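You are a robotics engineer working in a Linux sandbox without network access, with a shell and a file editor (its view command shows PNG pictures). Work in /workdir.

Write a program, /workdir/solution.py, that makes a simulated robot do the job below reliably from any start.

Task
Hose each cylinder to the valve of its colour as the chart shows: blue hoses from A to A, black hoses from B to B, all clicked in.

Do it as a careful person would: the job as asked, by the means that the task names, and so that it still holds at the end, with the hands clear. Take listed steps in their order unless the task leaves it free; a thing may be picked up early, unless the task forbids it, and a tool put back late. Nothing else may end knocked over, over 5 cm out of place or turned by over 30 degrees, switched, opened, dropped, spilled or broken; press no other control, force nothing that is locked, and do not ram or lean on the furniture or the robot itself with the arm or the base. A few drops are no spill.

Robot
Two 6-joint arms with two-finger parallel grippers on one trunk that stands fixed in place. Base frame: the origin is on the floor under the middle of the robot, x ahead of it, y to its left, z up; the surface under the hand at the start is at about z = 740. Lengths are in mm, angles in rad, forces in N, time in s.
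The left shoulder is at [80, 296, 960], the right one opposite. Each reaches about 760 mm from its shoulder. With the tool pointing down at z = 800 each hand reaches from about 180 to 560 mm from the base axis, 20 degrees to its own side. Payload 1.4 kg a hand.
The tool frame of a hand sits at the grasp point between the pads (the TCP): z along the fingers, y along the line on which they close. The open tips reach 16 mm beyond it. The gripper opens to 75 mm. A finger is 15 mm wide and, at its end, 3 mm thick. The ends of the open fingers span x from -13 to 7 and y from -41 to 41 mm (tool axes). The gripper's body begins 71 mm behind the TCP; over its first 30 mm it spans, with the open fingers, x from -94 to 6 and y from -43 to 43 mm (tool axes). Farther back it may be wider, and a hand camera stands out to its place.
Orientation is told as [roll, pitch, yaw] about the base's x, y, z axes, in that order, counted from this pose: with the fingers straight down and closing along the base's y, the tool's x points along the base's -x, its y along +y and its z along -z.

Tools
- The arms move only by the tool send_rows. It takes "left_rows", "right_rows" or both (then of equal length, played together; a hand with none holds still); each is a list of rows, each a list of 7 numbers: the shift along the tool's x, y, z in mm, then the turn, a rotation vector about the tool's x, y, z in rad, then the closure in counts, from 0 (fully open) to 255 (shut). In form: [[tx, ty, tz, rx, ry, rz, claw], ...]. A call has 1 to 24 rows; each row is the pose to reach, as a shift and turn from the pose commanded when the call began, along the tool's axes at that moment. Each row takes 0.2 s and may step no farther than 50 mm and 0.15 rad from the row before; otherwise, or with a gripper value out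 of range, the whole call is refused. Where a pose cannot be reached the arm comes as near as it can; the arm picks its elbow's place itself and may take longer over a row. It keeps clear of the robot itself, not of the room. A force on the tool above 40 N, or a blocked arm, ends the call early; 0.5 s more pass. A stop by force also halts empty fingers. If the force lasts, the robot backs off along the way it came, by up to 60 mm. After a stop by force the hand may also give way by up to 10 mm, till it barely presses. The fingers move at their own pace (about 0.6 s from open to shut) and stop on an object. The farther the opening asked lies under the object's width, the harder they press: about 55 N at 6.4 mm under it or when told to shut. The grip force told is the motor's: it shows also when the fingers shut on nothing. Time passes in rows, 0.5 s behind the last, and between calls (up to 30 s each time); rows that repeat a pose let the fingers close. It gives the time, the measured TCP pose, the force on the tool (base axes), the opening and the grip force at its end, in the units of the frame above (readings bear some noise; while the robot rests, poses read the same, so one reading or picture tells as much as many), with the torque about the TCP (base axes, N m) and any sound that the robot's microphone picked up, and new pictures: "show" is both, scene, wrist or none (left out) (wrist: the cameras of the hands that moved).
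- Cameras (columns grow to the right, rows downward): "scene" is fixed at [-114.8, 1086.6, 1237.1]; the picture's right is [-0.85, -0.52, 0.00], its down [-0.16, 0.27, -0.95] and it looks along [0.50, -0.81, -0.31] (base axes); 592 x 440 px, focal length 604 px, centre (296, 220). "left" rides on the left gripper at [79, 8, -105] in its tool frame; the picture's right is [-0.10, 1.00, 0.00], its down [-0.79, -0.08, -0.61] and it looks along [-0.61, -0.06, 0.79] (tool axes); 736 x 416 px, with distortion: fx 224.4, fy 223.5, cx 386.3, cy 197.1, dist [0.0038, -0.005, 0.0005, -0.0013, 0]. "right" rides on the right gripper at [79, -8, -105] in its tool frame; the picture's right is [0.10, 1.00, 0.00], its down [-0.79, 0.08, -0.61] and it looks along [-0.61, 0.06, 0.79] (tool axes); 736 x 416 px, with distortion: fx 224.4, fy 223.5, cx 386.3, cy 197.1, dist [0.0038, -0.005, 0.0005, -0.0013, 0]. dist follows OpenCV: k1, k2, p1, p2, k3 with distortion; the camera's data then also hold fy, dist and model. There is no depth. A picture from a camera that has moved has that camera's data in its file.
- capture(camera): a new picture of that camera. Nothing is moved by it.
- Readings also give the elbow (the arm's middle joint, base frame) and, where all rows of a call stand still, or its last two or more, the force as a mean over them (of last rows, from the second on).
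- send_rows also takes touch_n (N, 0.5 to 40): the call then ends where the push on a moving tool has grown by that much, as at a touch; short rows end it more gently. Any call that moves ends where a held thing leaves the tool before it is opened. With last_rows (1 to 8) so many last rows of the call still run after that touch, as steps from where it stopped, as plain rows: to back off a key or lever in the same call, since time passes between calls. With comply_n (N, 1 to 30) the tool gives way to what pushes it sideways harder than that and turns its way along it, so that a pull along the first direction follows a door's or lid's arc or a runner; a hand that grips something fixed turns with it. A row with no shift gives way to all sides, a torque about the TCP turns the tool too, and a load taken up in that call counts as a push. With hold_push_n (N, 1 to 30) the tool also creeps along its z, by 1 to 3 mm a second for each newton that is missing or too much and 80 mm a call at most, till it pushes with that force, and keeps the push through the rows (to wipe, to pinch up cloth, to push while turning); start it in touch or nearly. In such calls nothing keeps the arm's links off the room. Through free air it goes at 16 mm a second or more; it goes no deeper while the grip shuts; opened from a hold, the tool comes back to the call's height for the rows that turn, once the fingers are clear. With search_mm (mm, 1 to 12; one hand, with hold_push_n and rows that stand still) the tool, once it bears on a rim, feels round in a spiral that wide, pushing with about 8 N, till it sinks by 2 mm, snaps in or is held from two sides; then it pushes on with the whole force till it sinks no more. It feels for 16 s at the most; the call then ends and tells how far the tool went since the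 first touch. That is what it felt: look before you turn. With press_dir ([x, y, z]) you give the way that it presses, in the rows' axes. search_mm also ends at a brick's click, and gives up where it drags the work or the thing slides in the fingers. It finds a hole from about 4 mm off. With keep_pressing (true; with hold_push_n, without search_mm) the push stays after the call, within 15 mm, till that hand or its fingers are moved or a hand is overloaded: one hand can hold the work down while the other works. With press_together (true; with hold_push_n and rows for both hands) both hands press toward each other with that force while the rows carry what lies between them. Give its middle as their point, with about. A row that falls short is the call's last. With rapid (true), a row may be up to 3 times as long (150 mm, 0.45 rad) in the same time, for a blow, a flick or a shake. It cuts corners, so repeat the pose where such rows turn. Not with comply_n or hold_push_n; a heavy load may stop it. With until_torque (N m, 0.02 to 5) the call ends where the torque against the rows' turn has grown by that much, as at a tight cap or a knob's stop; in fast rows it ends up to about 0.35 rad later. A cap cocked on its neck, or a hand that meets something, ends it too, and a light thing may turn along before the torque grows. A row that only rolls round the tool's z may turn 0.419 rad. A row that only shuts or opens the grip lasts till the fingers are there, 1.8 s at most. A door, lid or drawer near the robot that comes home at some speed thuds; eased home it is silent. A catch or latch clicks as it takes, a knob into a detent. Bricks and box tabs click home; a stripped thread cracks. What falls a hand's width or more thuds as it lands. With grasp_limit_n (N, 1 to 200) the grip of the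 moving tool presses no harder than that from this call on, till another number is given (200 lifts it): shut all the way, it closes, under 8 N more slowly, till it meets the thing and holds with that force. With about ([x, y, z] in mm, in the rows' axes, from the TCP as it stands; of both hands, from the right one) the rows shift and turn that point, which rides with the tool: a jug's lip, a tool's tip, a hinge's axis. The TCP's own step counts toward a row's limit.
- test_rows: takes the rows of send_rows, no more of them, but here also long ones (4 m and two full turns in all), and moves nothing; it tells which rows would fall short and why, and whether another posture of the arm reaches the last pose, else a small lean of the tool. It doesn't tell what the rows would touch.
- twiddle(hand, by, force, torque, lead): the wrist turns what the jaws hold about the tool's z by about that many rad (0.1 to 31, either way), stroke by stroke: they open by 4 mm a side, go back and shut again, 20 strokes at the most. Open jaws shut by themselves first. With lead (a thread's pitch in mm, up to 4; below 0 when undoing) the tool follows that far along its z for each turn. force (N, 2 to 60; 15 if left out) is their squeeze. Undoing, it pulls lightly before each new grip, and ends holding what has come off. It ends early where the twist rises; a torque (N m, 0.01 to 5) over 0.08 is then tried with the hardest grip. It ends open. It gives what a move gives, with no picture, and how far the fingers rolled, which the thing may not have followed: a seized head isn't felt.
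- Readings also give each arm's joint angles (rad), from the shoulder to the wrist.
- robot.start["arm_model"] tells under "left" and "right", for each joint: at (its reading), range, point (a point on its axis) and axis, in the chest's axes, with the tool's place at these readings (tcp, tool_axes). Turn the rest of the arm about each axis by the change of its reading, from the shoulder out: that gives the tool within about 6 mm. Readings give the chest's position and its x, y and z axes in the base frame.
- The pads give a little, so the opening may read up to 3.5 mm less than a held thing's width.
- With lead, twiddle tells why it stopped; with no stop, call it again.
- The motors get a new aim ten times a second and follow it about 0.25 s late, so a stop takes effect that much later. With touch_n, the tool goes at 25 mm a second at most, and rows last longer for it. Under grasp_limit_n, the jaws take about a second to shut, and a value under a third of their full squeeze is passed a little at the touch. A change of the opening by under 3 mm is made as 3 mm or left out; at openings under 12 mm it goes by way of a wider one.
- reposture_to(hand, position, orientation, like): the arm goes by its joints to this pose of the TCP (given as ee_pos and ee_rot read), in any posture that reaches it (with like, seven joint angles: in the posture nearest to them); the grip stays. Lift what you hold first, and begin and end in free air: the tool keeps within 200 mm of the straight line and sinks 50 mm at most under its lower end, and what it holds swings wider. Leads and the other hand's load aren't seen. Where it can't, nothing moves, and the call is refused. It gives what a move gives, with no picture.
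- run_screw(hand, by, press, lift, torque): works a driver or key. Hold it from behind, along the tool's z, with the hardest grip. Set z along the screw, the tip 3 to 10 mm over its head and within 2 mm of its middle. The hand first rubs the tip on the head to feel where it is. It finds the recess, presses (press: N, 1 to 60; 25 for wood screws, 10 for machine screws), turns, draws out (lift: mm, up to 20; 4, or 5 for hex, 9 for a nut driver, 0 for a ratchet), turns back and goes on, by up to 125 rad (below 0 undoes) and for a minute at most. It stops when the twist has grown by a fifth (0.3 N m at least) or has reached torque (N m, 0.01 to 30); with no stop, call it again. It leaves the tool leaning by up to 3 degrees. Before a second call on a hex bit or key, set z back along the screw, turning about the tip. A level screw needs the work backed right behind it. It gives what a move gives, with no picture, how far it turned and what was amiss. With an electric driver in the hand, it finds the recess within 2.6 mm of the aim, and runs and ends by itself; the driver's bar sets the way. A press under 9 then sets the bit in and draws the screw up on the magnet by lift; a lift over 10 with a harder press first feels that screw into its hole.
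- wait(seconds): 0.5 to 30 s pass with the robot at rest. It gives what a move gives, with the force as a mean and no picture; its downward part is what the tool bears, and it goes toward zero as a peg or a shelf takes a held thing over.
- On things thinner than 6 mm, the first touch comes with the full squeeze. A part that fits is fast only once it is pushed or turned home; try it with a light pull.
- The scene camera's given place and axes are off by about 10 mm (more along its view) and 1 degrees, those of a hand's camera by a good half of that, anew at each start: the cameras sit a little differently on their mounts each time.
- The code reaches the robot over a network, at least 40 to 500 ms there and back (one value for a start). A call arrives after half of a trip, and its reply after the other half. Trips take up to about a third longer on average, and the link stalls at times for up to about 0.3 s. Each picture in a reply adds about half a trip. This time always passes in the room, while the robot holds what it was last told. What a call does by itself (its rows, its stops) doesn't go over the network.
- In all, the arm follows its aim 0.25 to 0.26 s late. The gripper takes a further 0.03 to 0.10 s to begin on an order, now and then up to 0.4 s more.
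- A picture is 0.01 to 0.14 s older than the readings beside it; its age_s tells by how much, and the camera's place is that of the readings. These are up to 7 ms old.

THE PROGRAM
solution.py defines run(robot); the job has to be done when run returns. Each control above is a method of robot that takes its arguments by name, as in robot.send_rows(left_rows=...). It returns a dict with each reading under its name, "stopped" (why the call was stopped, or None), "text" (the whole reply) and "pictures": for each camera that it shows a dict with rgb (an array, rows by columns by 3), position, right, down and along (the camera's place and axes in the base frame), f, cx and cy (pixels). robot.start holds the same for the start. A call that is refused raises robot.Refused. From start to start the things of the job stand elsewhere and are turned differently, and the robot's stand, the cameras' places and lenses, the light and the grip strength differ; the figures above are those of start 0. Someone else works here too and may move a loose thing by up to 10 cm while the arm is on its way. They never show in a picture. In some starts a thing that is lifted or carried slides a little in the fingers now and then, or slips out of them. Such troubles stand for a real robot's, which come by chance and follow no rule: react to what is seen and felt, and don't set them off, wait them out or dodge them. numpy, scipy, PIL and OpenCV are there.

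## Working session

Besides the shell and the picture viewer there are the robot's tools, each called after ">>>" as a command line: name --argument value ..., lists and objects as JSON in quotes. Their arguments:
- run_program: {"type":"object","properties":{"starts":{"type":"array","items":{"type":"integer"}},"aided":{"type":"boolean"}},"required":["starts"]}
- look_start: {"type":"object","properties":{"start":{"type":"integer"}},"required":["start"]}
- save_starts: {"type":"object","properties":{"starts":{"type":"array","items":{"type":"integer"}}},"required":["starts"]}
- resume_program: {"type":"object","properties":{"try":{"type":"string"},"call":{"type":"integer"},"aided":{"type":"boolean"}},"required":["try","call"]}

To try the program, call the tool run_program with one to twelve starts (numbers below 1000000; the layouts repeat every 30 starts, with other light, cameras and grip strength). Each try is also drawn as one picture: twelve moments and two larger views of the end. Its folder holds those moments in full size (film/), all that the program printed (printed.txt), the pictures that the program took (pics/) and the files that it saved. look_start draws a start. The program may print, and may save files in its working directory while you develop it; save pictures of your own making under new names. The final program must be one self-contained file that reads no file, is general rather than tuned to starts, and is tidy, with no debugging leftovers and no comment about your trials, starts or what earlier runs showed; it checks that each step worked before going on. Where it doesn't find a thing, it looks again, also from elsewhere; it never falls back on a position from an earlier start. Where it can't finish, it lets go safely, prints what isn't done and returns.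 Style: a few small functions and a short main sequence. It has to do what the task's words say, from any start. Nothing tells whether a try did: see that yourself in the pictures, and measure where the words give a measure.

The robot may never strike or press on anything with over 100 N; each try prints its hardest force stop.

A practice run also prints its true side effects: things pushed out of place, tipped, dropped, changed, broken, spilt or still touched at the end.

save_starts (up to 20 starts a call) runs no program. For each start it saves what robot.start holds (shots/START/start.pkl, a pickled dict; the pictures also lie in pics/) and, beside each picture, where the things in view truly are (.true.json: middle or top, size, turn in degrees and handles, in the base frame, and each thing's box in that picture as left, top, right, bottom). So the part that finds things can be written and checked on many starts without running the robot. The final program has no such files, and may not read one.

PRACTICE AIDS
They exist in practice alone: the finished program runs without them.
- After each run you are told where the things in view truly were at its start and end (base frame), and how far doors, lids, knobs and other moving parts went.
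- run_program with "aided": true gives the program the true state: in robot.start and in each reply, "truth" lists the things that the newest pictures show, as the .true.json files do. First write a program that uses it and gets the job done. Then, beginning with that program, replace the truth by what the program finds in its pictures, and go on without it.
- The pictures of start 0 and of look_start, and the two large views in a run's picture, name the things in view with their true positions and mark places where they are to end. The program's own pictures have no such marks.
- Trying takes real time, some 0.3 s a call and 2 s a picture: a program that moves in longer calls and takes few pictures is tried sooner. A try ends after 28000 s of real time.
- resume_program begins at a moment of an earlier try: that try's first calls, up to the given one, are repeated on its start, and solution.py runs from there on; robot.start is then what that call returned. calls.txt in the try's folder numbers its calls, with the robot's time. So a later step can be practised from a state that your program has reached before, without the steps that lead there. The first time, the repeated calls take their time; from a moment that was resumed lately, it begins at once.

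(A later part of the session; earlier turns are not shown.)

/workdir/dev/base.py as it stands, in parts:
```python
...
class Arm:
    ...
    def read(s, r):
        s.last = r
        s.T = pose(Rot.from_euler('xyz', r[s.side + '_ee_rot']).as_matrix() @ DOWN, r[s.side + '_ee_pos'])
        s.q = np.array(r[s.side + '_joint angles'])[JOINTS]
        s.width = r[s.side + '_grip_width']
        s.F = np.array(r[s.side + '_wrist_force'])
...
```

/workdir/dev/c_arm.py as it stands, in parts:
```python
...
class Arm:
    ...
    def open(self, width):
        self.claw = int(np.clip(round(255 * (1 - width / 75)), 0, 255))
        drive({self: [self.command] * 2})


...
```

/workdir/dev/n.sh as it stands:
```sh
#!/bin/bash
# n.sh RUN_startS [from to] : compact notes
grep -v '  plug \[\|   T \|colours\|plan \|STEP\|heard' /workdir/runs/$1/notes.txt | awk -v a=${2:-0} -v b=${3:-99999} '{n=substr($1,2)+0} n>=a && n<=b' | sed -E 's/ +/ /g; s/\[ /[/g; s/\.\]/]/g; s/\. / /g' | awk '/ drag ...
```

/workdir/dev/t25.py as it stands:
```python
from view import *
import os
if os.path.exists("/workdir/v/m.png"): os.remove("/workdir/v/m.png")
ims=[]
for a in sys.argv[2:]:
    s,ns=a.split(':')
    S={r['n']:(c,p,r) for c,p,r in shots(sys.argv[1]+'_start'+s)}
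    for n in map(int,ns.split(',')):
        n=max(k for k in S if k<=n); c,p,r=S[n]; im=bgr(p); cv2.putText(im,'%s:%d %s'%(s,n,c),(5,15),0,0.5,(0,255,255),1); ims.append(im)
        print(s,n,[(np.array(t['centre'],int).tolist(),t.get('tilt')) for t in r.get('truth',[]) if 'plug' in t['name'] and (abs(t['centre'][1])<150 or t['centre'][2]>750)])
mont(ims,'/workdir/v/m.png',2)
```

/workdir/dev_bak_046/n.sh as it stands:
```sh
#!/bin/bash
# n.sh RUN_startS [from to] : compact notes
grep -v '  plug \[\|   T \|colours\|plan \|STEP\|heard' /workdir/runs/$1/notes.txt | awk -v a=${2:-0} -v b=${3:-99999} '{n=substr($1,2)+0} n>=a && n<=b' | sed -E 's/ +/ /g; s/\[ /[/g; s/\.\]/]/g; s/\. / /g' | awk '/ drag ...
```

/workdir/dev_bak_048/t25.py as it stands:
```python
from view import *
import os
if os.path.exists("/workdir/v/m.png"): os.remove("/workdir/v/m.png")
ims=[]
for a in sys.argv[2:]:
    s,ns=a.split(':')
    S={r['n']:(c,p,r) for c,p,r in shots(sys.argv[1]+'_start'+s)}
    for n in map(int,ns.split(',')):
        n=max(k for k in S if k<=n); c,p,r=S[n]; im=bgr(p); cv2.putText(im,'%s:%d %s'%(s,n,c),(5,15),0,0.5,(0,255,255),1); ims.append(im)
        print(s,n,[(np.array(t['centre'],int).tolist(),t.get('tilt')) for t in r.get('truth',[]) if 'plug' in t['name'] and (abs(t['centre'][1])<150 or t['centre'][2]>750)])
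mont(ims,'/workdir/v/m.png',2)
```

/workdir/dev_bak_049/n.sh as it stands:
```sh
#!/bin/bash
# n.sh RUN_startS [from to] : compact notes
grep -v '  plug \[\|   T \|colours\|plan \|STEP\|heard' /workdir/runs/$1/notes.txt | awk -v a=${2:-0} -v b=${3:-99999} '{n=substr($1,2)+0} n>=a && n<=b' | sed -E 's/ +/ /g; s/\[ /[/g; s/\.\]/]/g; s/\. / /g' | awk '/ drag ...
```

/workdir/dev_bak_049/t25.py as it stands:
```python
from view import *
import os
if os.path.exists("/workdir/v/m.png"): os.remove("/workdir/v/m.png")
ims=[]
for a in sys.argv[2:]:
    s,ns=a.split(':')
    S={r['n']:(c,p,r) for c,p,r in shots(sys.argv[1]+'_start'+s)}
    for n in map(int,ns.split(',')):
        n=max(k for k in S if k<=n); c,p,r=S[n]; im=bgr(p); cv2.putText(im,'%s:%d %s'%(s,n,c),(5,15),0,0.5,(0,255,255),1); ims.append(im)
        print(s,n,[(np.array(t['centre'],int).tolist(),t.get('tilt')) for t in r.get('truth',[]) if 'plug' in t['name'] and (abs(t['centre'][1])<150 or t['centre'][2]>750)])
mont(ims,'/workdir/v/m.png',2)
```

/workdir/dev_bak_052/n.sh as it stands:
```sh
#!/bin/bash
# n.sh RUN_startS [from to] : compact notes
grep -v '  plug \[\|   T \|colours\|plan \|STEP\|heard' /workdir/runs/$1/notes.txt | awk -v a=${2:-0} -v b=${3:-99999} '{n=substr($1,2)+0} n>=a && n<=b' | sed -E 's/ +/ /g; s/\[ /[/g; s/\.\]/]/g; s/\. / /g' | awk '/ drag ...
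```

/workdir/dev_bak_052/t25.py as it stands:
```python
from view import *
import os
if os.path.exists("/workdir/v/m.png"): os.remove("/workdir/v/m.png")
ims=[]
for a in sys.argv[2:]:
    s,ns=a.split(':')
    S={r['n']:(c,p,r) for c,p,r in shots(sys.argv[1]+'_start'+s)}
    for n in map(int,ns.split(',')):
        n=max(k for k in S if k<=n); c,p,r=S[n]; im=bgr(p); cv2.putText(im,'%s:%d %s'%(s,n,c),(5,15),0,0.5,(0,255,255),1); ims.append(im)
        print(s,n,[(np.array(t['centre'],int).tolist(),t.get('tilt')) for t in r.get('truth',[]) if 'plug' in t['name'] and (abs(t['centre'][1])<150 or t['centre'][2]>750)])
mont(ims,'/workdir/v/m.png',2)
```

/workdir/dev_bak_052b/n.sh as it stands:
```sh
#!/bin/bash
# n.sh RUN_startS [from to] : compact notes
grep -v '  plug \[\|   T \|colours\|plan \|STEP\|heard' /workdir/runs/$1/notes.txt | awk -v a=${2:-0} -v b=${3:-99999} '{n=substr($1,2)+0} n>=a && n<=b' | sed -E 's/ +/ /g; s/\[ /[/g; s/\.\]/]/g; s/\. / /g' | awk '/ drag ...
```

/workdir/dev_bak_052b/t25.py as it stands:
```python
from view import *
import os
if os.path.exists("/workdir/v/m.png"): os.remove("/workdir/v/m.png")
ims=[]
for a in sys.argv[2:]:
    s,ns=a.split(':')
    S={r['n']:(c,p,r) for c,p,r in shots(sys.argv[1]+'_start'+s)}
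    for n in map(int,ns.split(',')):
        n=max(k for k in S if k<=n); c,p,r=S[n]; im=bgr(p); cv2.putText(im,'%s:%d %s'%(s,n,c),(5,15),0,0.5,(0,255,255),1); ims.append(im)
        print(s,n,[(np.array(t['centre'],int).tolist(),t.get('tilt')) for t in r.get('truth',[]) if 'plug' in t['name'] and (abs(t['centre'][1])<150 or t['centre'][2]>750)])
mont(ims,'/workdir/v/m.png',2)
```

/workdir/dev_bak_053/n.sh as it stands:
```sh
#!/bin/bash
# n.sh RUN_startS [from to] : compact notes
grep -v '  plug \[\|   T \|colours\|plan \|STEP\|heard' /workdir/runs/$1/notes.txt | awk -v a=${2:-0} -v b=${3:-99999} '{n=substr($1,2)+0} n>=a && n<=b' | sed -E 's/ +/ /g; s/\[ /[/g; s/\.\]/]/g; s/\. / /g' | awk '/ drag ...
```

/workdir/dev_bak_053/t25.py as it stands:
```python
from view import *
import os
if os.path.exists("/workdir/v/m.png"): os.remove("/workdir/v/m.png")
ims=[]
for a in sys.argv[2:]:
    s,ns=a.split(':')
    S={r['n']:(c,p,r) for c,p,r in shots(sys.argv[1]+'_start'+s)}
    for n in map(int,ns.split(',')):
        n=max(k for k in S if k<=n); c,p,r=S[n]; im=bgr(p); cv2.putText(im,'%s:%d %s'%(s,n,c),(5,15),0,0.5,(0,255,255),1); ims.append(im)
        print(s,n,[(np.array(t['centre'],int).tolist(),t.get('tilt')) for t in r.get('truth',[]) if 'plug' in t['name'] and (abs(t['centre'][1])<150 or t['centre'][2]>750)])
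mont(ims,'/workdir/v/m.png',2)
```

View /workdir/v/m.png

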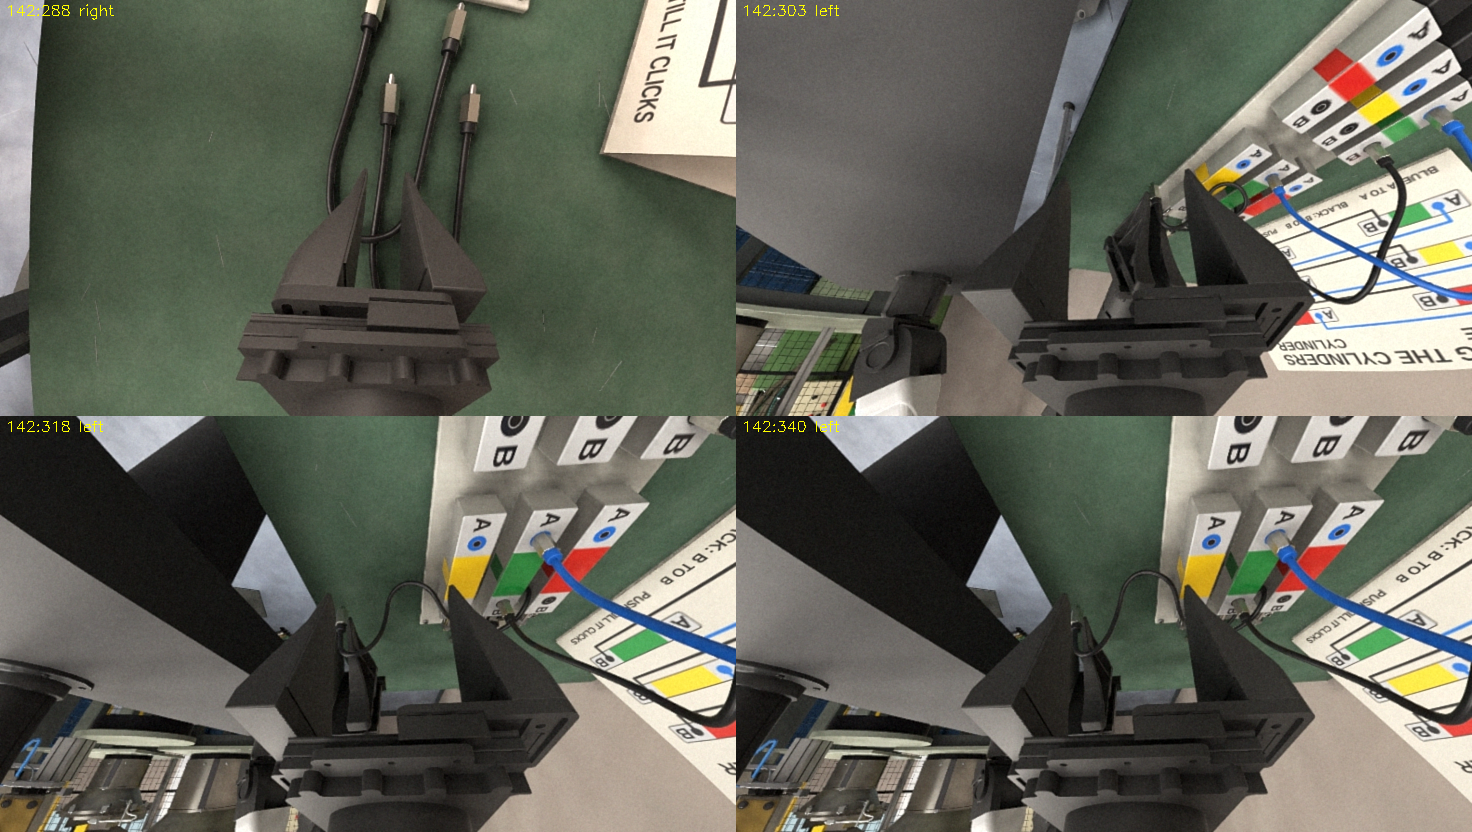

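```bash
cd /workdir/dev; W=190 ./n.sh 055_start142 276 293 ; grep "  plug " ../runs/055_start142/notes.txt | awk '{n=substr($1,2)+0} n>=276 && n<=293' | cut -c1-150; python3 t25.py 055 142:280,283,286,300,382,478 | cut -c1-200
```

```text
[276 367s] DONE (8, 6) True
[292 395s] pick right [447 -206 747] clutter 0 3 miss [-0.6 0.2 -1.8] 13.6 [-0.3 -0.3 2.1]
[280 375s]   plug [ 444. -211.  747.] 90 clutter 134 seen 0.36 alone 0.60 turn 0 False X room 135
[280 375s]   plug [ 488. -154.  747.] 80 clutter 11 seen 1.00 alone 0.69 turn -160 True X room 57
[280 375s]   plug [ 504. -210.  747.] 90 clutter 25 seen 0.38 alone 0.47 turn 5 False X room 100
[280 375s]   plug [ 429. -147.  747.] 80 clutter 8 seen 1.00 alone 0.73 turn 186 True X room 55
[280 375s]   plug [ 205. -276.  747.] -75 clutter 420 seen 0.20 alone 0.00 turn -5 False X room -38
[282 379s]   plug [ 446. -210.  747.] 91 clutter 0 seen 0.60 alone 0.51 turn 103 False X room 130
[282 379s]   plug [ 431. -145.  747.] 82 clutter 8 seen 1.00 alone 0.80 turn 180 True X room 60
[282 379s]   plug [ 507. -208.  747.] 91 clutter 2 seen 0.89 alone 0.82 turn -165 True X room 97
[282 379s]   plug [ 491. -153.  747.] 80 clutter 19 seen 1.00 alone 0.78 turn -165 True X room 57
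[284 382s]   plug [ 493. -152.  747.] 82 clutter 1 seen 0.60 alone 0.44 turn -98 False X room 64
[284 382s]   plug [ 510. -208.  747.] 91 clutter 4 seen 1.00 alone 0.91 turn -170 True X room 94
[284 382s]   plug [ 448. -209.  747.] 91 clutter 0 seen 0.98 alone 0.93 turn 175 True  room 128
[284 382s]   plug [ 433. -145.  747.] 82 clutter 62 seen 0.80 alone 0.47 turn 52 False X room 63
142 280 [([506, 194, 787], 2), ([450, 55, 787], 1), ([450, -40, 787], 3), ([506, 142, 787], 2)]
142 282 [([506, 194, 787], 2), ([450, 55, 787], 1), ([450, -40, 787], 3), ([506, 142, 787], 2)]
142 284 [([506, 194, 787], 2), ([450, 55, 787], 1), ([450, -40, 787], 3), ([506, 142, 787], 2)]
142 288 [([506, 194, 787], 2), ([450, 55, 787], 1), ([450, -40, 787], 3), ([506, 142, 787], 2)]
142 381 [([506, 194, 787], 2), ([450, 55, 787], 1), ([450, -39, 787], 3), ([506, 142, 787], 2)]
142 478 [([506, 194, 787], 2), ([450, 55, 787], 1), ([450, -39, 787], 3), ([506, 142, 787], 2)]
```

View /workdir/v/m.png

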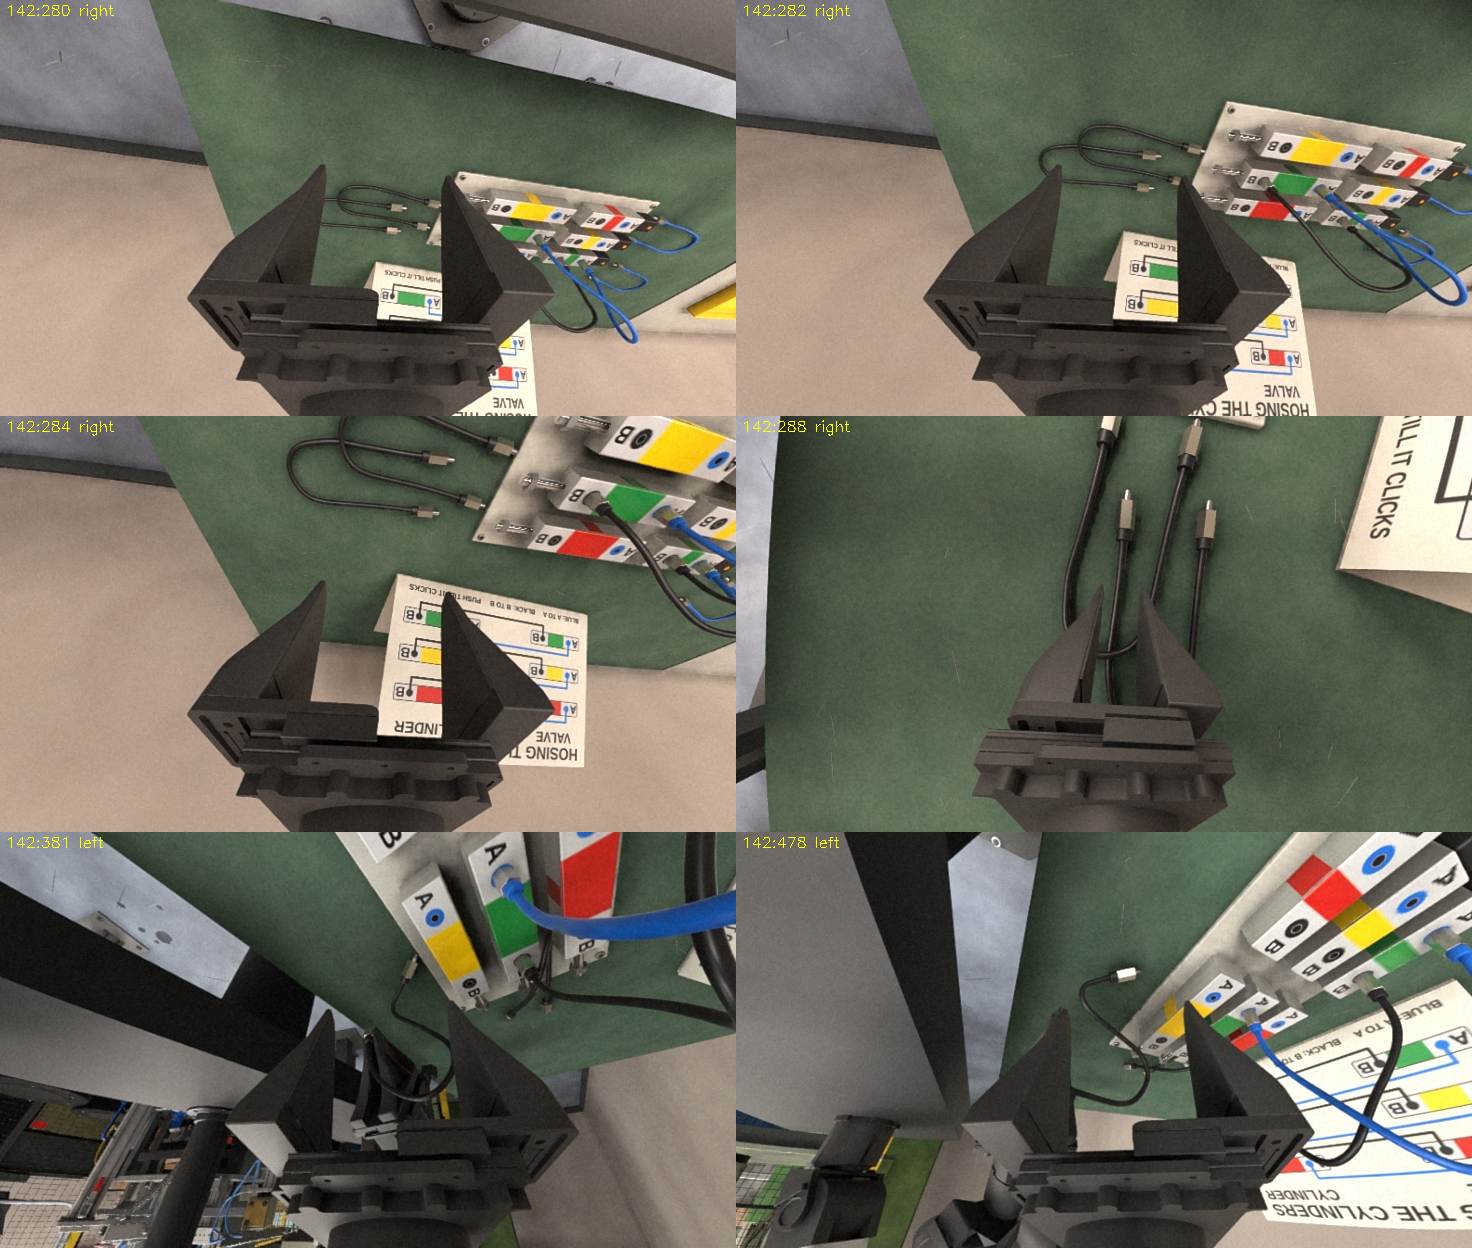

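```bash
cd /workdir/dev; W=170 ./n.sh 055_start146 487 860 | grep -v "  plug \|stay" | head -48; echo; W=170 ./n.sh 055_start140 860 1300 | grep -v "  plug \|stay" | head -60
```

```text
[487 753s] DONE (5, 3) True
[504 782s] pinch left [313 356 756] [2.3 1 0.4] 4.6 [-0.2 0.6 4 ] to [381 567 766]
[528 827s] pick left [365 378 747] clutter 5 0 miss [-1.6 0.1 -1.9] 13.5 [-0.7 -0.2 2 ]
[542 866s] standing [(0.95, [256.0, 5.0, 741.0]), (0.68, [232.0, 6.0, 741.0])]
[542 866s] lifted 0.87
[548 877s] take right [247.5 11.5 741.4] axis [0.01 -0.182 -0.983] miss [-2.06 -2.49 0.45 0 -0 -0 ] 1.0 11.9
[552 883s] top q0.56[-0.2 1.5] q0.27[0 -0]
[560 894s] land right [8.5 4.6 4.4] [12.2 -1.1 10.8] [-0 0.01 -0.02 0 -0 -0.01] q0.19[0 -0] 11.9 2 
[580 912s] drag right 59 hole -5.0 [11.9 -0.8 2.9] ..8.. 4.5:[-6.8 -0.2 3.3] 4.5:[-14.4 -0.4 2.4] press 4.0 side 0.1 upright 2.5
[589 929s] land right [13.1 -2.2 11.5] [10.7 -1.6 7.8] [-0 0.01 -0 -0 -0 -0 ] q0.22[0 -0] 11.9 2 
[615 952s] drag right 59 hole -5.0 [7.8 -1.5 2.9] ..11.. 5.5:[-7.5 0.4 2.7] 6.0:[-12.6 -2 2.1] press 6.0 side 0.5 upright 2.5
[622 967s] land right [11 -0.4 8.2] [-0 0.01 -0 -0 -0 -0 ] q0.18[0.5 0.5] 11.9 0 PORT NOT SEEN
[636 984s] drag right 59 hole -5.0 [10.7 0.7 5.1] ..4.. 4.2:[-3 1.7 2.7] 4.2:[-3.3 1.7 2.7] press 5.0 side 0.5 upright 7.7
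[641 989s] land left [10.7 3.1 5.7] [0 0 0 0 0 0] q0.52[-0.2 1.2] 13.5 2 
[653 1003s] drag left 56 hole 1.4 [10 2.3 -1.4] ..3.. 3.5:[2.2 -0.8 -1.5] 4.0:[2.3 -0.8 -1.5] press 4.0 side 0.7 upright 4.9
[654 1006s] pulse right 0.7 25 [-1.4 3.2 -3.5] [-1.3 3.2 -3.3] sunk 7.2 False
[656 1011s] pulse right -2.5 26 [-0.9 3.1 -4.2] [0.3 4.5 -3.8] sunk 7.8 False
[658 1017s] pulse right -5.6 27 [0.8 4.9 -5 ] [0 4.3 -4.6] sunk 8.6 False
[660 1022s] pulse right -8.8 28 [-0.6 3.3 -5.4] [-7.3 6.1 -13.3] sunk 17.1 False
[662 1028s] pulse right 3.8 28 [-9 5.4 -10.3] [-11.8 5.3 -12.7] sunk 16.4 False
[664 1033s] pulse right 7.0 28 [-12.3 5 -11.6] [-12.7 5 -12.1] sunk 15.8 False
[666 1038s] pulse right 10.1 28 [-13.5 5 -11 ] [-15 5.4 -11.2] sunk 14.9 False
[673 1050s] land right [10.2 -0.6 5.5] [-0 0.01 -0 -0 -0 -0 ] q0.21[0.5 0.5] 11.6 1 PORT NOT SEEN
[683 1065s] drag right 59 hole 3.0 [6.3 4.2 -8.9] ..2.. 3.5:[2.7 0.4 -9.3] 4.0:[2.6 0.3 -9.3] press 4.0 side -0.3 upright 6.5
[684 1068s] pulse right -2.9 25 [7.3 2.8 -14 ] [7.6 3 -13.4] sunk 6.0 False
[686 1073s] pulse right -6.0 26 [8.4 3.2 -13.9] [9 4.1 -13.6] sunk 6.2 False
[688 1079s] pulse right 0.3 27 [8.7 5.3 -13.6] [8.4 5.3 -13.6] sunk 6.2 False
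[690 1084s] pulse right 3.4 28 [8 5.5 -13.2] [7.2 4.5 -12.7] sunk 5.2 False
[692 1089s] pulse right 6.6 28 [5.9 3.5 -13.1] [7.1 4.8 -12.5] sunk 5.1 False
[694 1094s] >> stopped in row 8 (right hand): the arm was blocked (hand on something outside); the commanded pose is now the measured one
[696 1096s] pulse right 9.7 28 [6.9 5.2 -12 ] [10.2 5.8 -7.3] sunk -0.1 False
[698 1102s] >> stopped in row 8 (right hand): the arm was blocked (hand on something outside); the commanded pose is now the measured one
[700 1104s] pulse right -9.2 28 [13.1 5.6 -12.9] [18.3 5.9 -3.7] sunk -3.6 False
[707 1117s] land right [12.5 -0.3 7.1] [-0 0.01 -0 -0 -0 -0 ] q0.24[0.5 0.5] 11.6 2 
[715 1130s] drag right 59 hole 3.0 [3.2 2.4 -9 ] ..1.. 3.5:[2.6 1.1 -9.3] 4.0:[2.6 1 -9.3] press 4.0 side -0.9 upright 7.3
[728 1149s] land right [9.4 2.3 1.3] [12.7 -1.3 11.3] [8.4 1.6 1.1] [10.4 -0 7.4] [-0 0 -0.02 0 -0.01 -0 ] q0.21[0.5 0.5] 11.6 2 
[736 1162s] drag right 59 hole 3.0 [3.1 2.1 -9 ] ..1.. 4.0:[2.5 1 -9.2] 4.5:[2.4 0.7 -9.1] press 6.0 side -0.8 upright 6.4
[737 1165s] pulse right -1.1 25 [8.2 4.2 -13.2] [9.7 5.7 -13 ] sunk 6.4 False
[739 1170s] pulse right -4.3 26 [10 5.1 -13 ] [11 6.4 -13.7] sunk 7.1 False
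[741 1176s] pulse right -7.4 27 [10.2 4.6 -13.5] [10.3 4.9 -13.4] sunk 6.7 False
[743 1182s] pulse right 2.0 28 [9.9 6.9 -12.6] [9.6 6.3 -12.1] sunk 5.5 False
[745 1187s] pulse right 5.2 28 [8.7 5.9 -12.4] [7 5.7 -12.1] sunk 5.4 False
[747 1192s] pulse right 8.3 28 [6.4 6.2 -12.2] [6.9 7 -12.4] sunk 5.7 False
[749 1198s] pulse right 11.5 28 [5.9 6.2 -11.4] [5.2 5.8 -11.4] sunk 4.6 False
[772 1225s] crept right 9/-2 12/-1 12/-3
[793 1251s] MISHAP a plug did not go into its port
[805 1277s] standing []
[805 1277s] MISHAP the free plug was not seen standing

[866 1163s] pinch left [314 528 756] [-0.3 -0.4 1.2] 4.8 [-0.5 -0.4 2 ] to [373 408 766]
[899 1211s] TIGHT travel right 24.77 25
[901 1214s] TIGHT travel right 22.83 25
[925 1244s] pick left [215 301 747] clutter 0 1 miss [-1.7 -0.3 -1.9] 13.5 [-0.8 -0.1 2.3]
[939 1277s] standing [(0.96, [265.0, 14.0, 741.0]), (0.66, [240.0, 12.0, 741.0])]
[939 1277s] lifted 1.78
[946 1288s] take right [261.4 15.8 741.5] axis [0.127 -0.176 -0.976] miss [-2.73 -0.86 2.38 0 -0.01 0 ] 0.5 0.0
[948 1291s] MISHAP the fingers missed the free plug
[961 1317s] standing [(0.95, [267.0, 5.0, 741.0]), (0.66, [277.0, 19.0, 741.0])]
[961 1317s] lifted 0.98
[969 1328s] take right [261.8 9.7 740.9] axis [0.126 -0.181 -0.975] miss [-0.58 0.47 1.01 -0.01 0 0 ] 0.5 12.0
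[973 1334s] top q0.65[-1.5 1.2] q0.30[0 0]
[985 1347s] land right [9.6 2.9 -2 ] [13.8 0.1 18.2] [8.6 0.3 -1.1] [11.7 1.2 8.1] [0 -0 -0.02 0.02 -0.01 -0 ] q0.29[7.2 0 ] 11.7 1 
[989 1350s] drag right 59 hole 3.0 [3.9 7.1 -5 ] 3.0:[1.2 -1.1 -4.8] 3.0:[-4.9 3.2 2.2] press 4.0 side 0.0 upright -6.2
[996 1360s] land right [10.3 0.8 9.6] [0 -0 -0.02 0.02 -0.01 -0 ] q0.29[-0.3 0.2] 11.7 1 
[1004 1366s] drag right 59 hole -5.0 [7.9 2.9 2 ] ..2.. 3.5:[-5.8 -0.8 2.7] 3.5:[-14.2 0.2 -6.7] press 6.0 side 0.0 upright 10.3
[1011 1376s] land right [7.6 2.7 6.6] [0 -0 -0.02 0.02 -0.01 -0 ] q0.32[7.2 0 ] 11.7 1 
[1017 1381s] drag right 59 hole 3.0 [2.6 9.3 -4.3] ..1.. 3.2:[-1.7 0.6 2.7] 3.2:[-6.5 1.3 3.1] press 5.0 side 0.0 upright -5.4
[1030 1397s] land right [8.1 -0.7 -0.2] [15.3 -0.1 21.3] [8.7 -0.1 -1.8] [10.3 -1.7 9.5] [-0 -0.01 -0.02 0.01 -0 -0 ] q0.31[7.2 0 ] 11.7 1 
[1034 1400s] drag right 59 hole 3.0 [2 4.9 -4.9] 3.2:[-3 -3.4 -4.5] 3.2:[-6.4 1.3 2.4] press 5.0 side 0.0 upright -5.7
[1041 1410s] land right [11.4 0.1 7.9] [-0 -0.01 -0.02 0.01 -0 -0 ] q0.28[0 0.2] 11.7 1 
[1053 1418s] drag right 59 hole -5.0 [8.7 2.2 1.9] ..4.. 3.8:[-7.3 0.1 2.6] 3.8:[-13.8 -0 -5.4] press 7.0 side 0.0 upright 8.4
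[1097 1464s] MISHAP a plug did not go into its port
[1108 1486s] standing [(0.63, [261.0, -53.0, 741.0])]
[1108 1486s] lifted -0.06
[1116 1500s] take right [263.7 -45.4 731.2] axis [-0.747 -0.186 -0.638] miss [-1.11 -3.47 -3.95 0.02 0 0.02] 1.0 1.8
[1117 1501s] >> right hand out of reach, approached as far as the arm can: row 1 (row 1: the arm can't take that pose from this posture; short by 0.0 mm and 0.07 rad)
[1119 1504s] MISHAP the fingers missed the free plug
[1132 1529s] standing [(0.8, [265.0, -63.0, 741.0])]
[1132 1529s] lifted 0.41
[1137 1538s] take right [263 -58 740.8] axis [-0.549 -0.177 -0.817] miss [-3.86 6.56 0.83 -0.03 -0.01 0.01] 1.0 13.5
[1141 1543s] top q0.65[-1.5 1.2] q0.38[3.5 -0.3]
[1149 1552s] land right [8.2 -2.7 4.1] [9.6 0.2 6.4] [0 -0.01 0.01 -0.01 0.01 0 ] q0.32[2.7 -0.2] 13.2 1 
[1161 1564s] drag right 59 hole 0.9 [7.2 2.8 -1.2] ..3.. 3.5:[0.4 0.1 -0.4] 4.0:[0.1 0.1 -0.2] press 4.0 side -0.1 upright 4.2
[1166 1568s] land left [13.1 2.9 9.6] [0 0 0 0 0 0] q0.56[-1.5 1 ] 13.5 1 
[1184 1583s] drag left 56 hole 2.3 [10.6 -0.6 -1.8] ..6.. 5.0:[2.2 -0.1 -1.1] 5.5:[2 0.1 -1.1] press 4.0 side 0.0 upright 3.3
[1185 1585s] pulse right 0.7 25 [1.7 0.8 -2.7] [1.9 0.8 -2.6] sunk 4.2 False
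[1187 1589s] pulse right -2.5 26 [2.8 1.3 -2.5] [3 1.3 -2.7] sunk 4.3 False
[1189 1594s] pulse right 3.8 27 [3.5 2.1 -2.6] [2.6 1.3 -2.8] sunk 4.4 False
[1191 1598s] pulse right 7.0 28 [3.6 2.1 -2 ] [3.9 2.7 -2.6] sunk 4.2 False
[1193 1602s] pulse right 10.1 28 [3.8 2.4 -2.2] [3.9 2.7 -2.6] sunk 4.2 False
[1195 1606s] pulse right 13.3 28 [4.3 2.5 -2.1] [4.5 2.4 -2 ] sunk 3.6 False
[1197 1612s] pulse right -5.6 28 [4.7 2.1 -2.4] [4 1.7 -2.7] sunk 4.3 False
[1206 1624s] land right [9.6 4.1 4.9] [11.4 3.2 7.5] [-0 -0.01 0 -0.01 0.02 -0 ] q0.29[3 -0.2] 13.2 1 
[1222 1638s] drag right 59 hole 1.3 [8.5 5.9 -1.4] ..5.. 3.5:[-2.1 0.5 -1.4] 4.0:[-2.3 0.5 -1.3] press 4.0 side -0.4 upright 3.2
[1223 1640s] pulse right 2.4 25 [2.4 1.3 -3.2] [3.4 2.2 -3 ] sunk 3.0 False
[1225 1644s] pulse right -0.7 26 [3.3 1.8 -3 ] [3.2 1.7 -3.1] sunk 3.1 False
[1232 1654s] land right [10.5 0.6 6.7] [-0 -0.01 0 -0.01 0.02 -0 ] q0.30[2.7 0 ] 12.9 1 
[1249 1670s] drag right 59 hole 1.8 [8.6 4 -1.6] ..5.. 4.0:[-1.4 -0.4 -1 ] 4.5:[-1.5 -0.4 -0.9] press 4.0 side 0.7 upright 2.5
[1250 1673s] pulse right 0.7 25 [5.2 -1.3 -1 ] [4.3 -1.9 -1.3] sunk 2.7 False
[1252 1677s] pulse right -2.5 26 [4.9 -1.8 -0.9] [5 -1.7 -1.2] sunk 2.7 False
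[1295 1719s] MISHAP a plug did not go into its port
```

```bash
cd /workdir/dev; python3 t25.py 055 146:542,552,560 140:939,973,985 | cut -c1-100
```

```text
146 542 [([321, 44, 788], 1), ([256, 24, 758], 11), ([506, 244, 787], 2), ([450, 105, 787], 2), ([45
146 552 [([395, 246, 967], 0), ([526, 83, 969], 8), ([506, 244, 787], 2), ([450, 105, 787], 2), ([45
146 560 [([400, 238, 816], 17), ([510, 132, 796], 13), ([506, 244, 787], 2), ([450, 105, 787], 2), (
140 939 [([456, 94, 788], 3), ([400, -44, 788], 4), ([265, 18, 758], 14), ([296, 36, 794], 5), ([344
140 973 [([456, 94, 788], 3), ([400, -44, 788], 4), ([483, -36, 970], 4), ([343, 96, 968], 6), ([344
140 985 [([456, 94, 788], 3), ([400, -44, 788], 3), ([454, -20, 795], 27), ([353, 86, 817], 23), ([3
```

View /workdir/v/m.png

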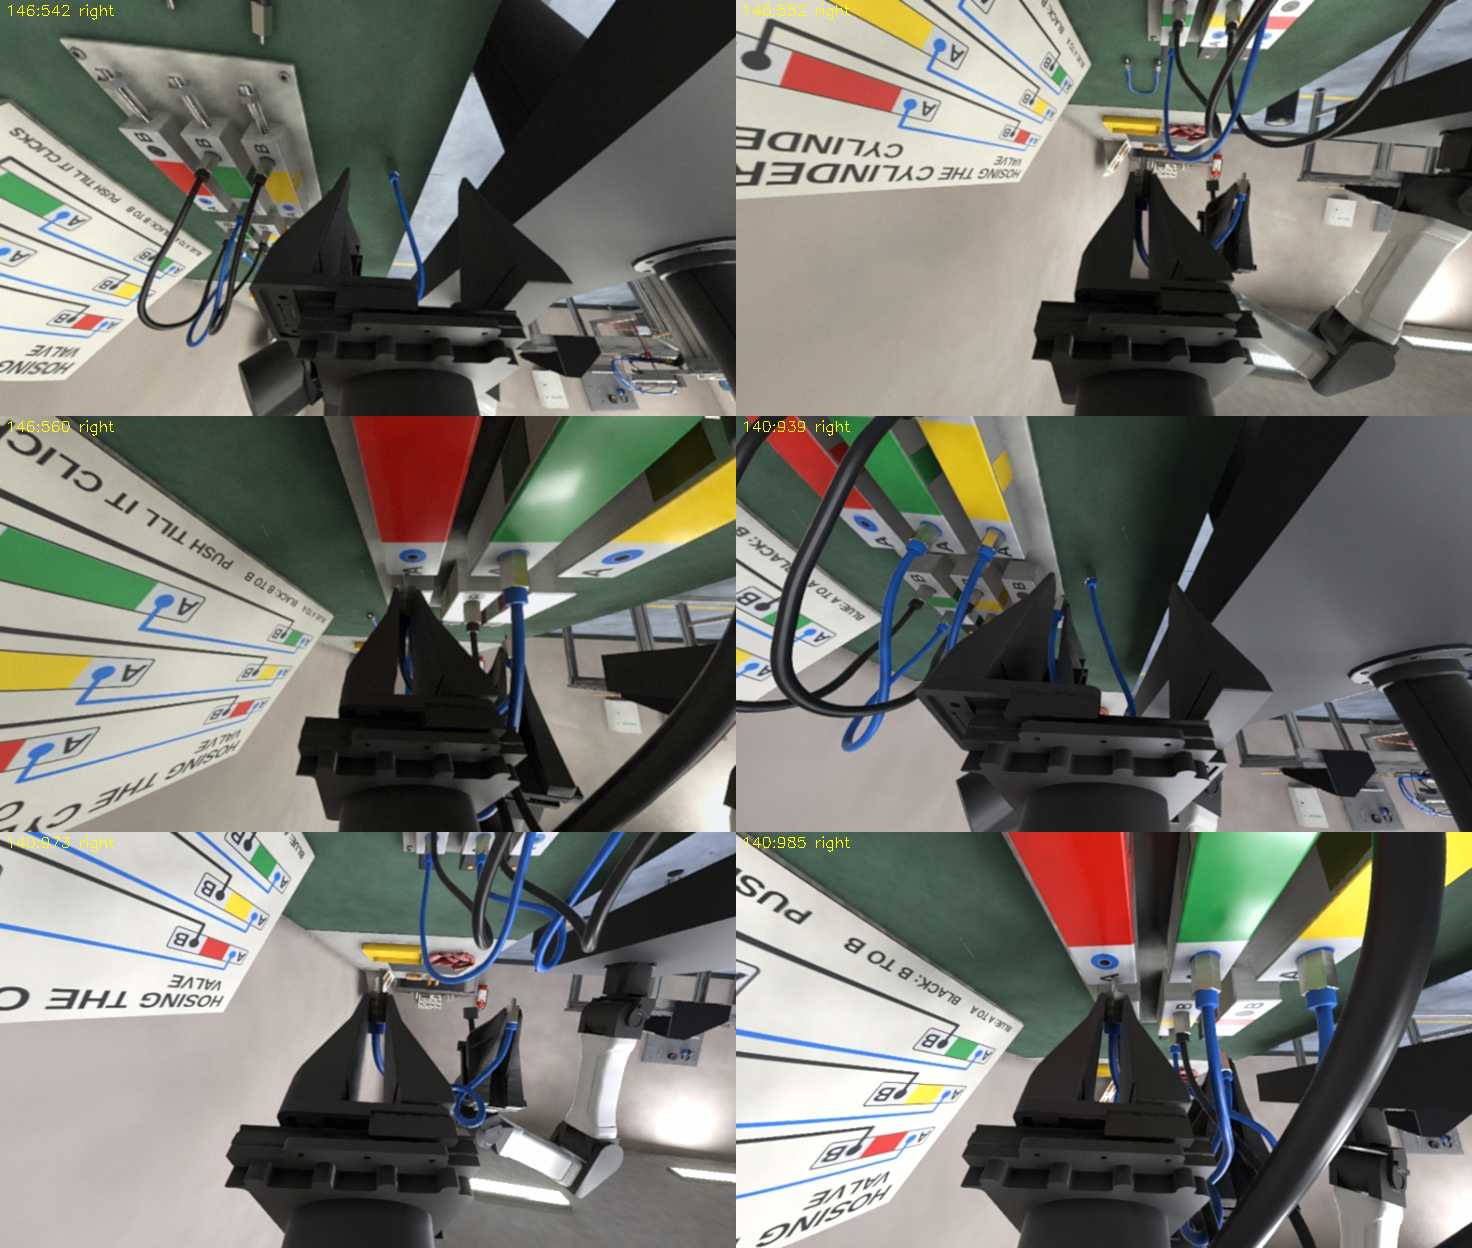

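```bash
cd /workdir/dev; cat > t99.py <<'EOF'
import sys,glob,re
import numpy as np
def nums(s): return [float(x) for x in re.findall(r'-?\d+\.?\d*',s)]
rows=[]
for run in sys.argv[1].split(','):
  for d in sorted(glob.glob('/workdir/runs/%s_start*'%run)):
    L=open(d+'/notes.txt').read().split('\n'); cur=None
    for l in L:
        if 'STEP' in l: hose=re.search(r'\((\d+), (\d+)\)',l).groups()
        if '] take ' in l:
            side=l.split()[3]; v=nums(l.split(side)[1]); cur=dict(s=d[-3:],n=int(l[1:].split()[0]),side=side[0],hose=','.join(hose),p=v[:3],ax=v[3:6],miss=v[6:9],r=v[-2],w=v[-1],ev='',q=''); rows.append(cur)
        if 'pick ' in l: cur=None
        if not cur: continue
        if '] top ' in l: cur['q']=re.findall(r'q0\.\d+\[[^\]]*\]',l)[cur['side']=='r']
        if '] drag '+cur['side'] in l: cur['ev']+=' %s(z%s)'%(l.split()[-1],nums(l.split('hole')[1])[3])
        if '] pulse '+cur['side'] in l: cur['ev']+='*' if 'True' in l else '.'
for r in sorted(rows,key=lambda r:(r['side'],r['p'][0])):
    if r['s']=='142' and r['w']<5: continue
    print(r['s'],r['side'],'%-5s x%.0f ax%5.2f%5.2f'%(r['hose'],r['p'][0],*r['ax'][:2]),'miss%5.1f%5.1f%5.1f'%tuple(r['miss']),r['r'],r['w'],re.sub(' +',' ',r['q']),r['ev'][:50])
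EOF
python3 t99.py 055
```

```text
127 l 5,3   x224 ax 0.01 0.19 miss -1.8  0.2 -1.2 1.0 13.3 q0.32[-2.8 1. ]  5.6(z0.8).*
127 l 1,11  x226 ax 0.02 0.18 miss -3.2  3.6  0.8 1.0 11.9 q0.49[-2.5 0.1]  4.1(z1.1)....... 3.4(z1.0)....... 4.4(z1.1)......
127 l 1,11  x227 ax 0.01 0.19 miss -1.0  1.5  0.6 1.0 13.6 q0.52[-3. 0.8]  1.0(z1.1) 1.3(z0.5) 2.2(z0.4) 3.3(z0.1).. 0.6(z-0
140 l 9,7   x230 ax 0.01 0.18 miss -2.1  2.0  0.1 1.0 13.5 q0.60[-0.5 0.8]  5.6(z0.8).*
144 l 1,11  x230 ax 0.01 0.18 miss -2.5  2.7  0.6 1.0 13.5 q0.51[-3.2 -0.1]  3.2(z0.2).. 1.0(z-0.0) 1.7(z0.0) 10.5(z-0.1) 2.6(
144 l 5,3   x230 ax 0.00 0.19 miss -1.8  1.0  0.8 1.0 13.5 q0.48[-3.5 -0. ]  5.4(z-0.2)..*
140 l 5,3   x231 ax 0.01 0.18 miss -1.5  0.8  1.0 1.0 13.2 q0.53[0.8 1.4]  5.6(z0.3).*
144 l 1,11  x232 ax 0.02 0.18 miss -3.0  2.7  0.9 1.0 11.9 q0.41[-1.8 -0.2]  5.2(z0.9)....... 0.8(z0.4) 4.3(z0.5)....... 11.9(
144 l 1,11  x234 ax 0.01 0.19 miss -2.1  2.0  0.7 1.0 13.2 q0.41[-2.5 -0.1]  1.1(z0.7) 1.2(z-0.3) 1.0(z-0.7) 0.6(z-0.6) 1.7(z-
138 l 1,11  x246 ax 0.09 0.19 miss  1.6 -1.1 -0.5 0.0 13.7 q0.75[-3. -0.6]  7.1(z0.1)*
147 l 1,11  x247 ax 0.07 0.19 miss -0.7  2.3 -0.3 0.5 13.8 q0.86[-1. 0.8]  5.1(z0.5)*
147 l 9,7   x248 ax 0.06 0.19 miss -0.2  0.8  0.0 0.5 13.8 q0.60[-1.7 0.2]  7.9(z0.7)*
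147 l 5,3   x248 ax 0.07 0.19 miss -1.2  2.4  1.0 0.5 13.5 q0.67[-1.5 0.4]  6.9(z0.5)*
146 l 9,7   x250 ax 0.09 0.19 miss -1.3  0.7 -0.6 0.5 13.5 q0.68[-3.5 0.6]  1.9(z-0.4) 5.1(z-0.6)*
138 l 9,7   x257 ax 0.08 0.19 miss -1.9  1.7  0.5 0.5 13.4 q0.62[-2.5 -0. ]  2.5(z-0.1).. 0.4(z-0.3) 6.2(z-0.3)*
138 l 5,3   x257 ax 0.15 0.19 miss  1.1  0.6 -0.3 0.0 13.7 q0.68[-3. -0.2]  5.4(z0.1)*
123 l 1,11  x259 ax 0.13 0.19 miss  0.3  0.5  0.7 0.0 13.4 q0.79[-1.5 0.8]  5.9(z0.8)*
123 l 9,7   x262 ax 0.14 0.18 miss -1.1  1.0  0.8 0.0 13.4 q0.65[-1.2 1.2]  7.5(z0.4)*
142 l 9,7   x264 ax 0.16 0.19 miss  0.8 -0.3 -0.5 0.0 13.6 q0.59[-1.2 -0.2]  7.1(z1.0)*
127 l 9,7   x265 ax-0.16 0.18 miss -2.6  1.1  0.6 0.0 13.3 q0.53[-0.2 0.7]  6.4(z-0.3)*
123 l 5,3   x266 ax 0.16 0.18 miss -1.2  0.7  0.9 0.0 13.4 q0.68[-1.5 1. ]  7.2(z0.8)*
144 l 9,7   x269 ax-0.16 0.19 miss -0.4 -1.1 -0.9 0.0 13.5 q0.52[-1.2 -0.9]  5.7(z-1.2)*
148 l 5,3   x283 ax 0.19 0.19 miss -0.3  1.4  0.8 0.0 13.0 q0.57[-2.2 0.2]  7.0(z-0.2)*
145 l 5,3   x299 ax 0.17 0.19 miss -1.4  1.0  0.5 0.0 11.9 q0.66[2.2 0.7]  8.4(z1.1)*
148 l 1,11  x299 ax 0.15 0.18 miss -2.2  2.6  0.6 0.0 13.3 q0.72[-2.5 0. ]  5.4(z-0.1).*
145 l 9,7   x299 ax 0.13 0.19 miss  0.8  0.8 -1.2 0.0 13.2 q0.56[0.5 0. ]  8.7(z1.0)*
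148 l 9,7   x300 ax 0.13 0.18 miss  0.1  0.2 -1.1 0.0 13.7 q0.66[-2.5 -0. ]  3.4(z-0.5).. 7.1(z-0.8)*
149 l 5,3   x300 ax 0.15 0.19 miss -0.7  0.6  0.8 0.0 13.3 q0.44[-0. -0.4]  8.7(z1.4)*
149 l 9,7   x306 ax 0.13 0.19 miss -1.6  2.0  1.1 0.0 13.0 q0.58[0.2 0.2]  8.7(z0.7)*
149 l 1,11  x311 ax 0.13 0.19 miss -2.4  1.7  1.9 0.0 13.3 q0.76[0.5 0.4]  4.2(z0.6)*
141 l 5,3   x313 ax 0.15 0.20 miss  1.0  0.5  0.7 0.0 13.3 q0.52[ 0.8 -0.6]  6.9(z0.7)*
146 l 5,3   x314 ax-0.14 0.19 miss -1.5 -0.5  0.6 0.0 13.5 q0.60[-2.8 0.9]  5.7(z-0.0)*
141 l 9,7   x316 ax 0.16 0.19 miss -0.3  1.1  0.2 0.0 11.8 q0.85[2.2 0.4]  5.7(z-0.6)*
141 l 1,11  x319 ax 0.15 0.19 miss -1.6  1.0  0.1 0.0 13.3 q0.63[ 1.7 -0.9]  6.5(z1.3)*
145 l 1,11  x355 ax-0.14 0.18 miss -2.4 -0.4  1.6 1.0 11.9 q0.52[1.3 0.6]  5.0(z-1.0)...*
140 r 8,6   x223 ax 0.01-0.18 miss -1.3 -0.5 -0.3 1.0 13.5 q0.64[-1.5 -0.2]  6.1(z0.5).*
127 r 0,10  x225 ax 0.00-0.18 miss -0.8 -1.2  0.9 1.0 13.6 q0.58[ 1. -0.2]  7.4(z0.6)*
144 r 0,10  x226 ax 0.01-0.17 miss -3.0 -3.0  1.2 1.0 13.5 q0.48[-0.2 -0.9]  6.1(z-0.1)..*
144 r 4,2   x228 ax 0.01-0.18 miss -0.6 -0.4 -0.6 1.0 13.5 q0.58[-0. -0.2]  5.5(z0.8).*
144 r 8,6   x229 ax 0.00-0.18 miss -1.8 -0.9  0.7 1.0 13.5 q0.50[-0.2 -0.2]  6.0(z0.6).*
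127 r 4,2   x231 ax 0.01-0.18 miss -1.1 -0.9 -0.6 1.0 13.6 q0.51[-0. -0.2]  6.7(z1.8).*
146 r 0,10  x248 ax 0.01-0.18 miss -2.1 -2.5  0.5 1.0 11.9 q0.27[ 0. -0.]  2.5(z2.9) 2.5(z2.9) 7.7(z5.1)....... 6.5(z-8.9)..
147 r 8,6   x249 ax 0.10-0.18 miss -2.1  0.0  0.3 0.5 12.0 q0.70[ 1. -0.7]  5.9(z-0.7)*
146 r 8,6   x250 ax 0.08-0.18 miss -1.7 -1.6  0.7 0.5 13.5 q0.52[ 0.5 -0.8]  9.0(z1.4).*
138 r 4,2   x250 ax 0.09-0.18 miss -0.8 -1.3  1.0 0.5 13.4 q0.80[2.2 0.5]  4.0(z-0.1)*
147 r 0,10  x252 ax 0.09-0.18 miss -2.1 -1.9 -0.1 0.5 13.5 q0.56[ 0.8 -0.5]  7.7(z0.3)*
146 r 0,10  x252 ax 0.09-0.18 miss -0.9 -1.2  0.9 0.5 13.5 q0.44[ 0.8 -0.8]  9.7(z0.8)*
147 r 4,2   x253 ax 0.09-0.19 miss -1.9 -1.6  0.7 0.5 13.5 q0.68[ 0.5 -0.7]  5.8(z0.5)*
138 r 0,10  x253 ax 0.08-0.19 miss -1.0 -1.9  0.6 0.5 13.4 q0.56[2.2 0.5]  7.0(z0.1)*
123 r 0,10  x258 ax 0.10-0.18 miss -1.1 -0.6  0.1 0.5 12.2 q0.52[ 0.3 -0.9]  7.8(z1.0)*
142 r 8,6   x259 ax 0.12-0.19 miss  0.1  0.5  0.8 0.0 13.6 q0.73[ 0.5 -0.5]  8.1(z1.1)*
140 r 0,10  x261 ax 0.13-0.18 miss -2.7 -0.9  2.4 0.5 0.0  
140 r 0,10  x262 ax 0.13-0.18 miss -0.6  0.5  1.0 0.5 12.0 q0.30[0. 0.]  -6.2(z-5.0) 10.3(z2.0) -5.4(z-4.3) -5.7(z-4.9) 8.
123 r 8,6   x263 ax 0.10-0.18 miss -0.3 -0.5 -0.6 0.5 12.2 q0.41[ 1. -0.7]  7.5(z1.2)*
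140 r 0,10  x263 ax-0.55-0.18 miss -3.9  6.6  0.8 1.0 13.5 q0.38[ 3.5 -0.3]  4.2(z-1.2)....... 3.2(z-1.4).. 2.5(z-1.6)..
140 r 0,10  x264 ax-0.75-0.19 miss -1.1 -3.5 -4.0 1.0 1.8  
127 r 8,6   x266 ax-0.14-0.22 miss  0.5  0.1  0.4 0.0 13.6 q0.58[ 0.5 -0.8]  7.8(z1.3)*
142 r 0,10  x268 ax 0.19-0.19 miss -0.7 -0.5  0.1 0.0 13.6 q0.50[ 0.2 -0.4]  8.4(z1.2)*
123 r 4,2   x268 ax 0.17-0.18 miss -0.7 -0.2  0.9 0.0 13.4 q0.56[ 0.5 -0.7]  7.0(z1.5)*
140 r 4,2   x274 ax-0.01-0.19 miss -0.7 -0.2 -0.2 1.0 13.5 q0.67[-0.8 0. ]  6.0(z0.7).*
148 r 0,10  x294 ax 0.18-0.19 miss -1.3 -1.9  0.2 0.0 13.7 q0.51[-0. -0.9]  9.8(z0.5)*
145 r 8,6   x298 ax 0.14-0.19 miss -0.8 -0.9  0.1 0.0 13.5 q0.67[-1. -0.7]  7.6(z0.9)*
148 r 4,2   x298 ax 0.25-0.18 miss -1.6 -1.4  0.4 0.0 13.3 q0.33[ 0. -0.2]  9.1(z2.4)....*
149 r 0,10  x302 ax 0.13-0.18 miss -1.3 -1.3  0.6 0.0 13.6 q0.61[-0.7 -1.3]  8.4(z0.2)*
145 r 0,10  x302 ax 0.21-0.19 miss -0.5 -1.6  0.2 0.0 13.8 q0.47[-1.3 0. ]  9.6(z1.3)*
149 r 4,2   x302 ax 0.15-0.18 miss -0.5 -1.0  0.2 0.0 13.6 q0.69[-2. -1.1]  7.5(z0.7)*
148 r 8,6   x304 ax 0.18-0.19 miss -0.6 -1.2  0.7 0.0 13.7 q0.61[ 0. -0.7]  9.1(z1.4)*
146 r 0,10  x310 ax 0.32-0.32 miss -0.6 -1.5  0.9 0.5 0.0  
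138 r 8,6   x312 ax-0.15-0.19 miss  0.6 -0.4  0.4 0.0 13.4 q0.60[0.3 0.4]  4.5(z0.6)*
141 r 8,6   x313 ax 0.18-0.18 miss -0.7 -1.4  0.7 0.0 13.7 q0.69[ 0.5 -0.2]  4.6(z1.0)*
141 r 0,10  x316 ax 0.17-0.18 miss -0.4 -2.3  1.0 0.0 13.7 q0.63[ 0.5 -0.4]  7.9(z0.9)*
149 r 8,6   x316 ax 0.19-0.18 miss -1.5 -2.0 -0.2 0.0 13.6 q0.75[-1. -1.3]  7.2(z-0.1)*
141 r 4,2   x320 ax 0.19-0.19 miss -0.6 -0.6  0.3 0.0 13.3 q0.66[ 0.3 -0.2]  9.0(z1.3)*
145 r 4,2   x368 ax-0.01-0.19 miss -0.9  0.2  0.2 1.0 13.5 q0.57[-2. -0.7]  6.8(z1.8).*
```

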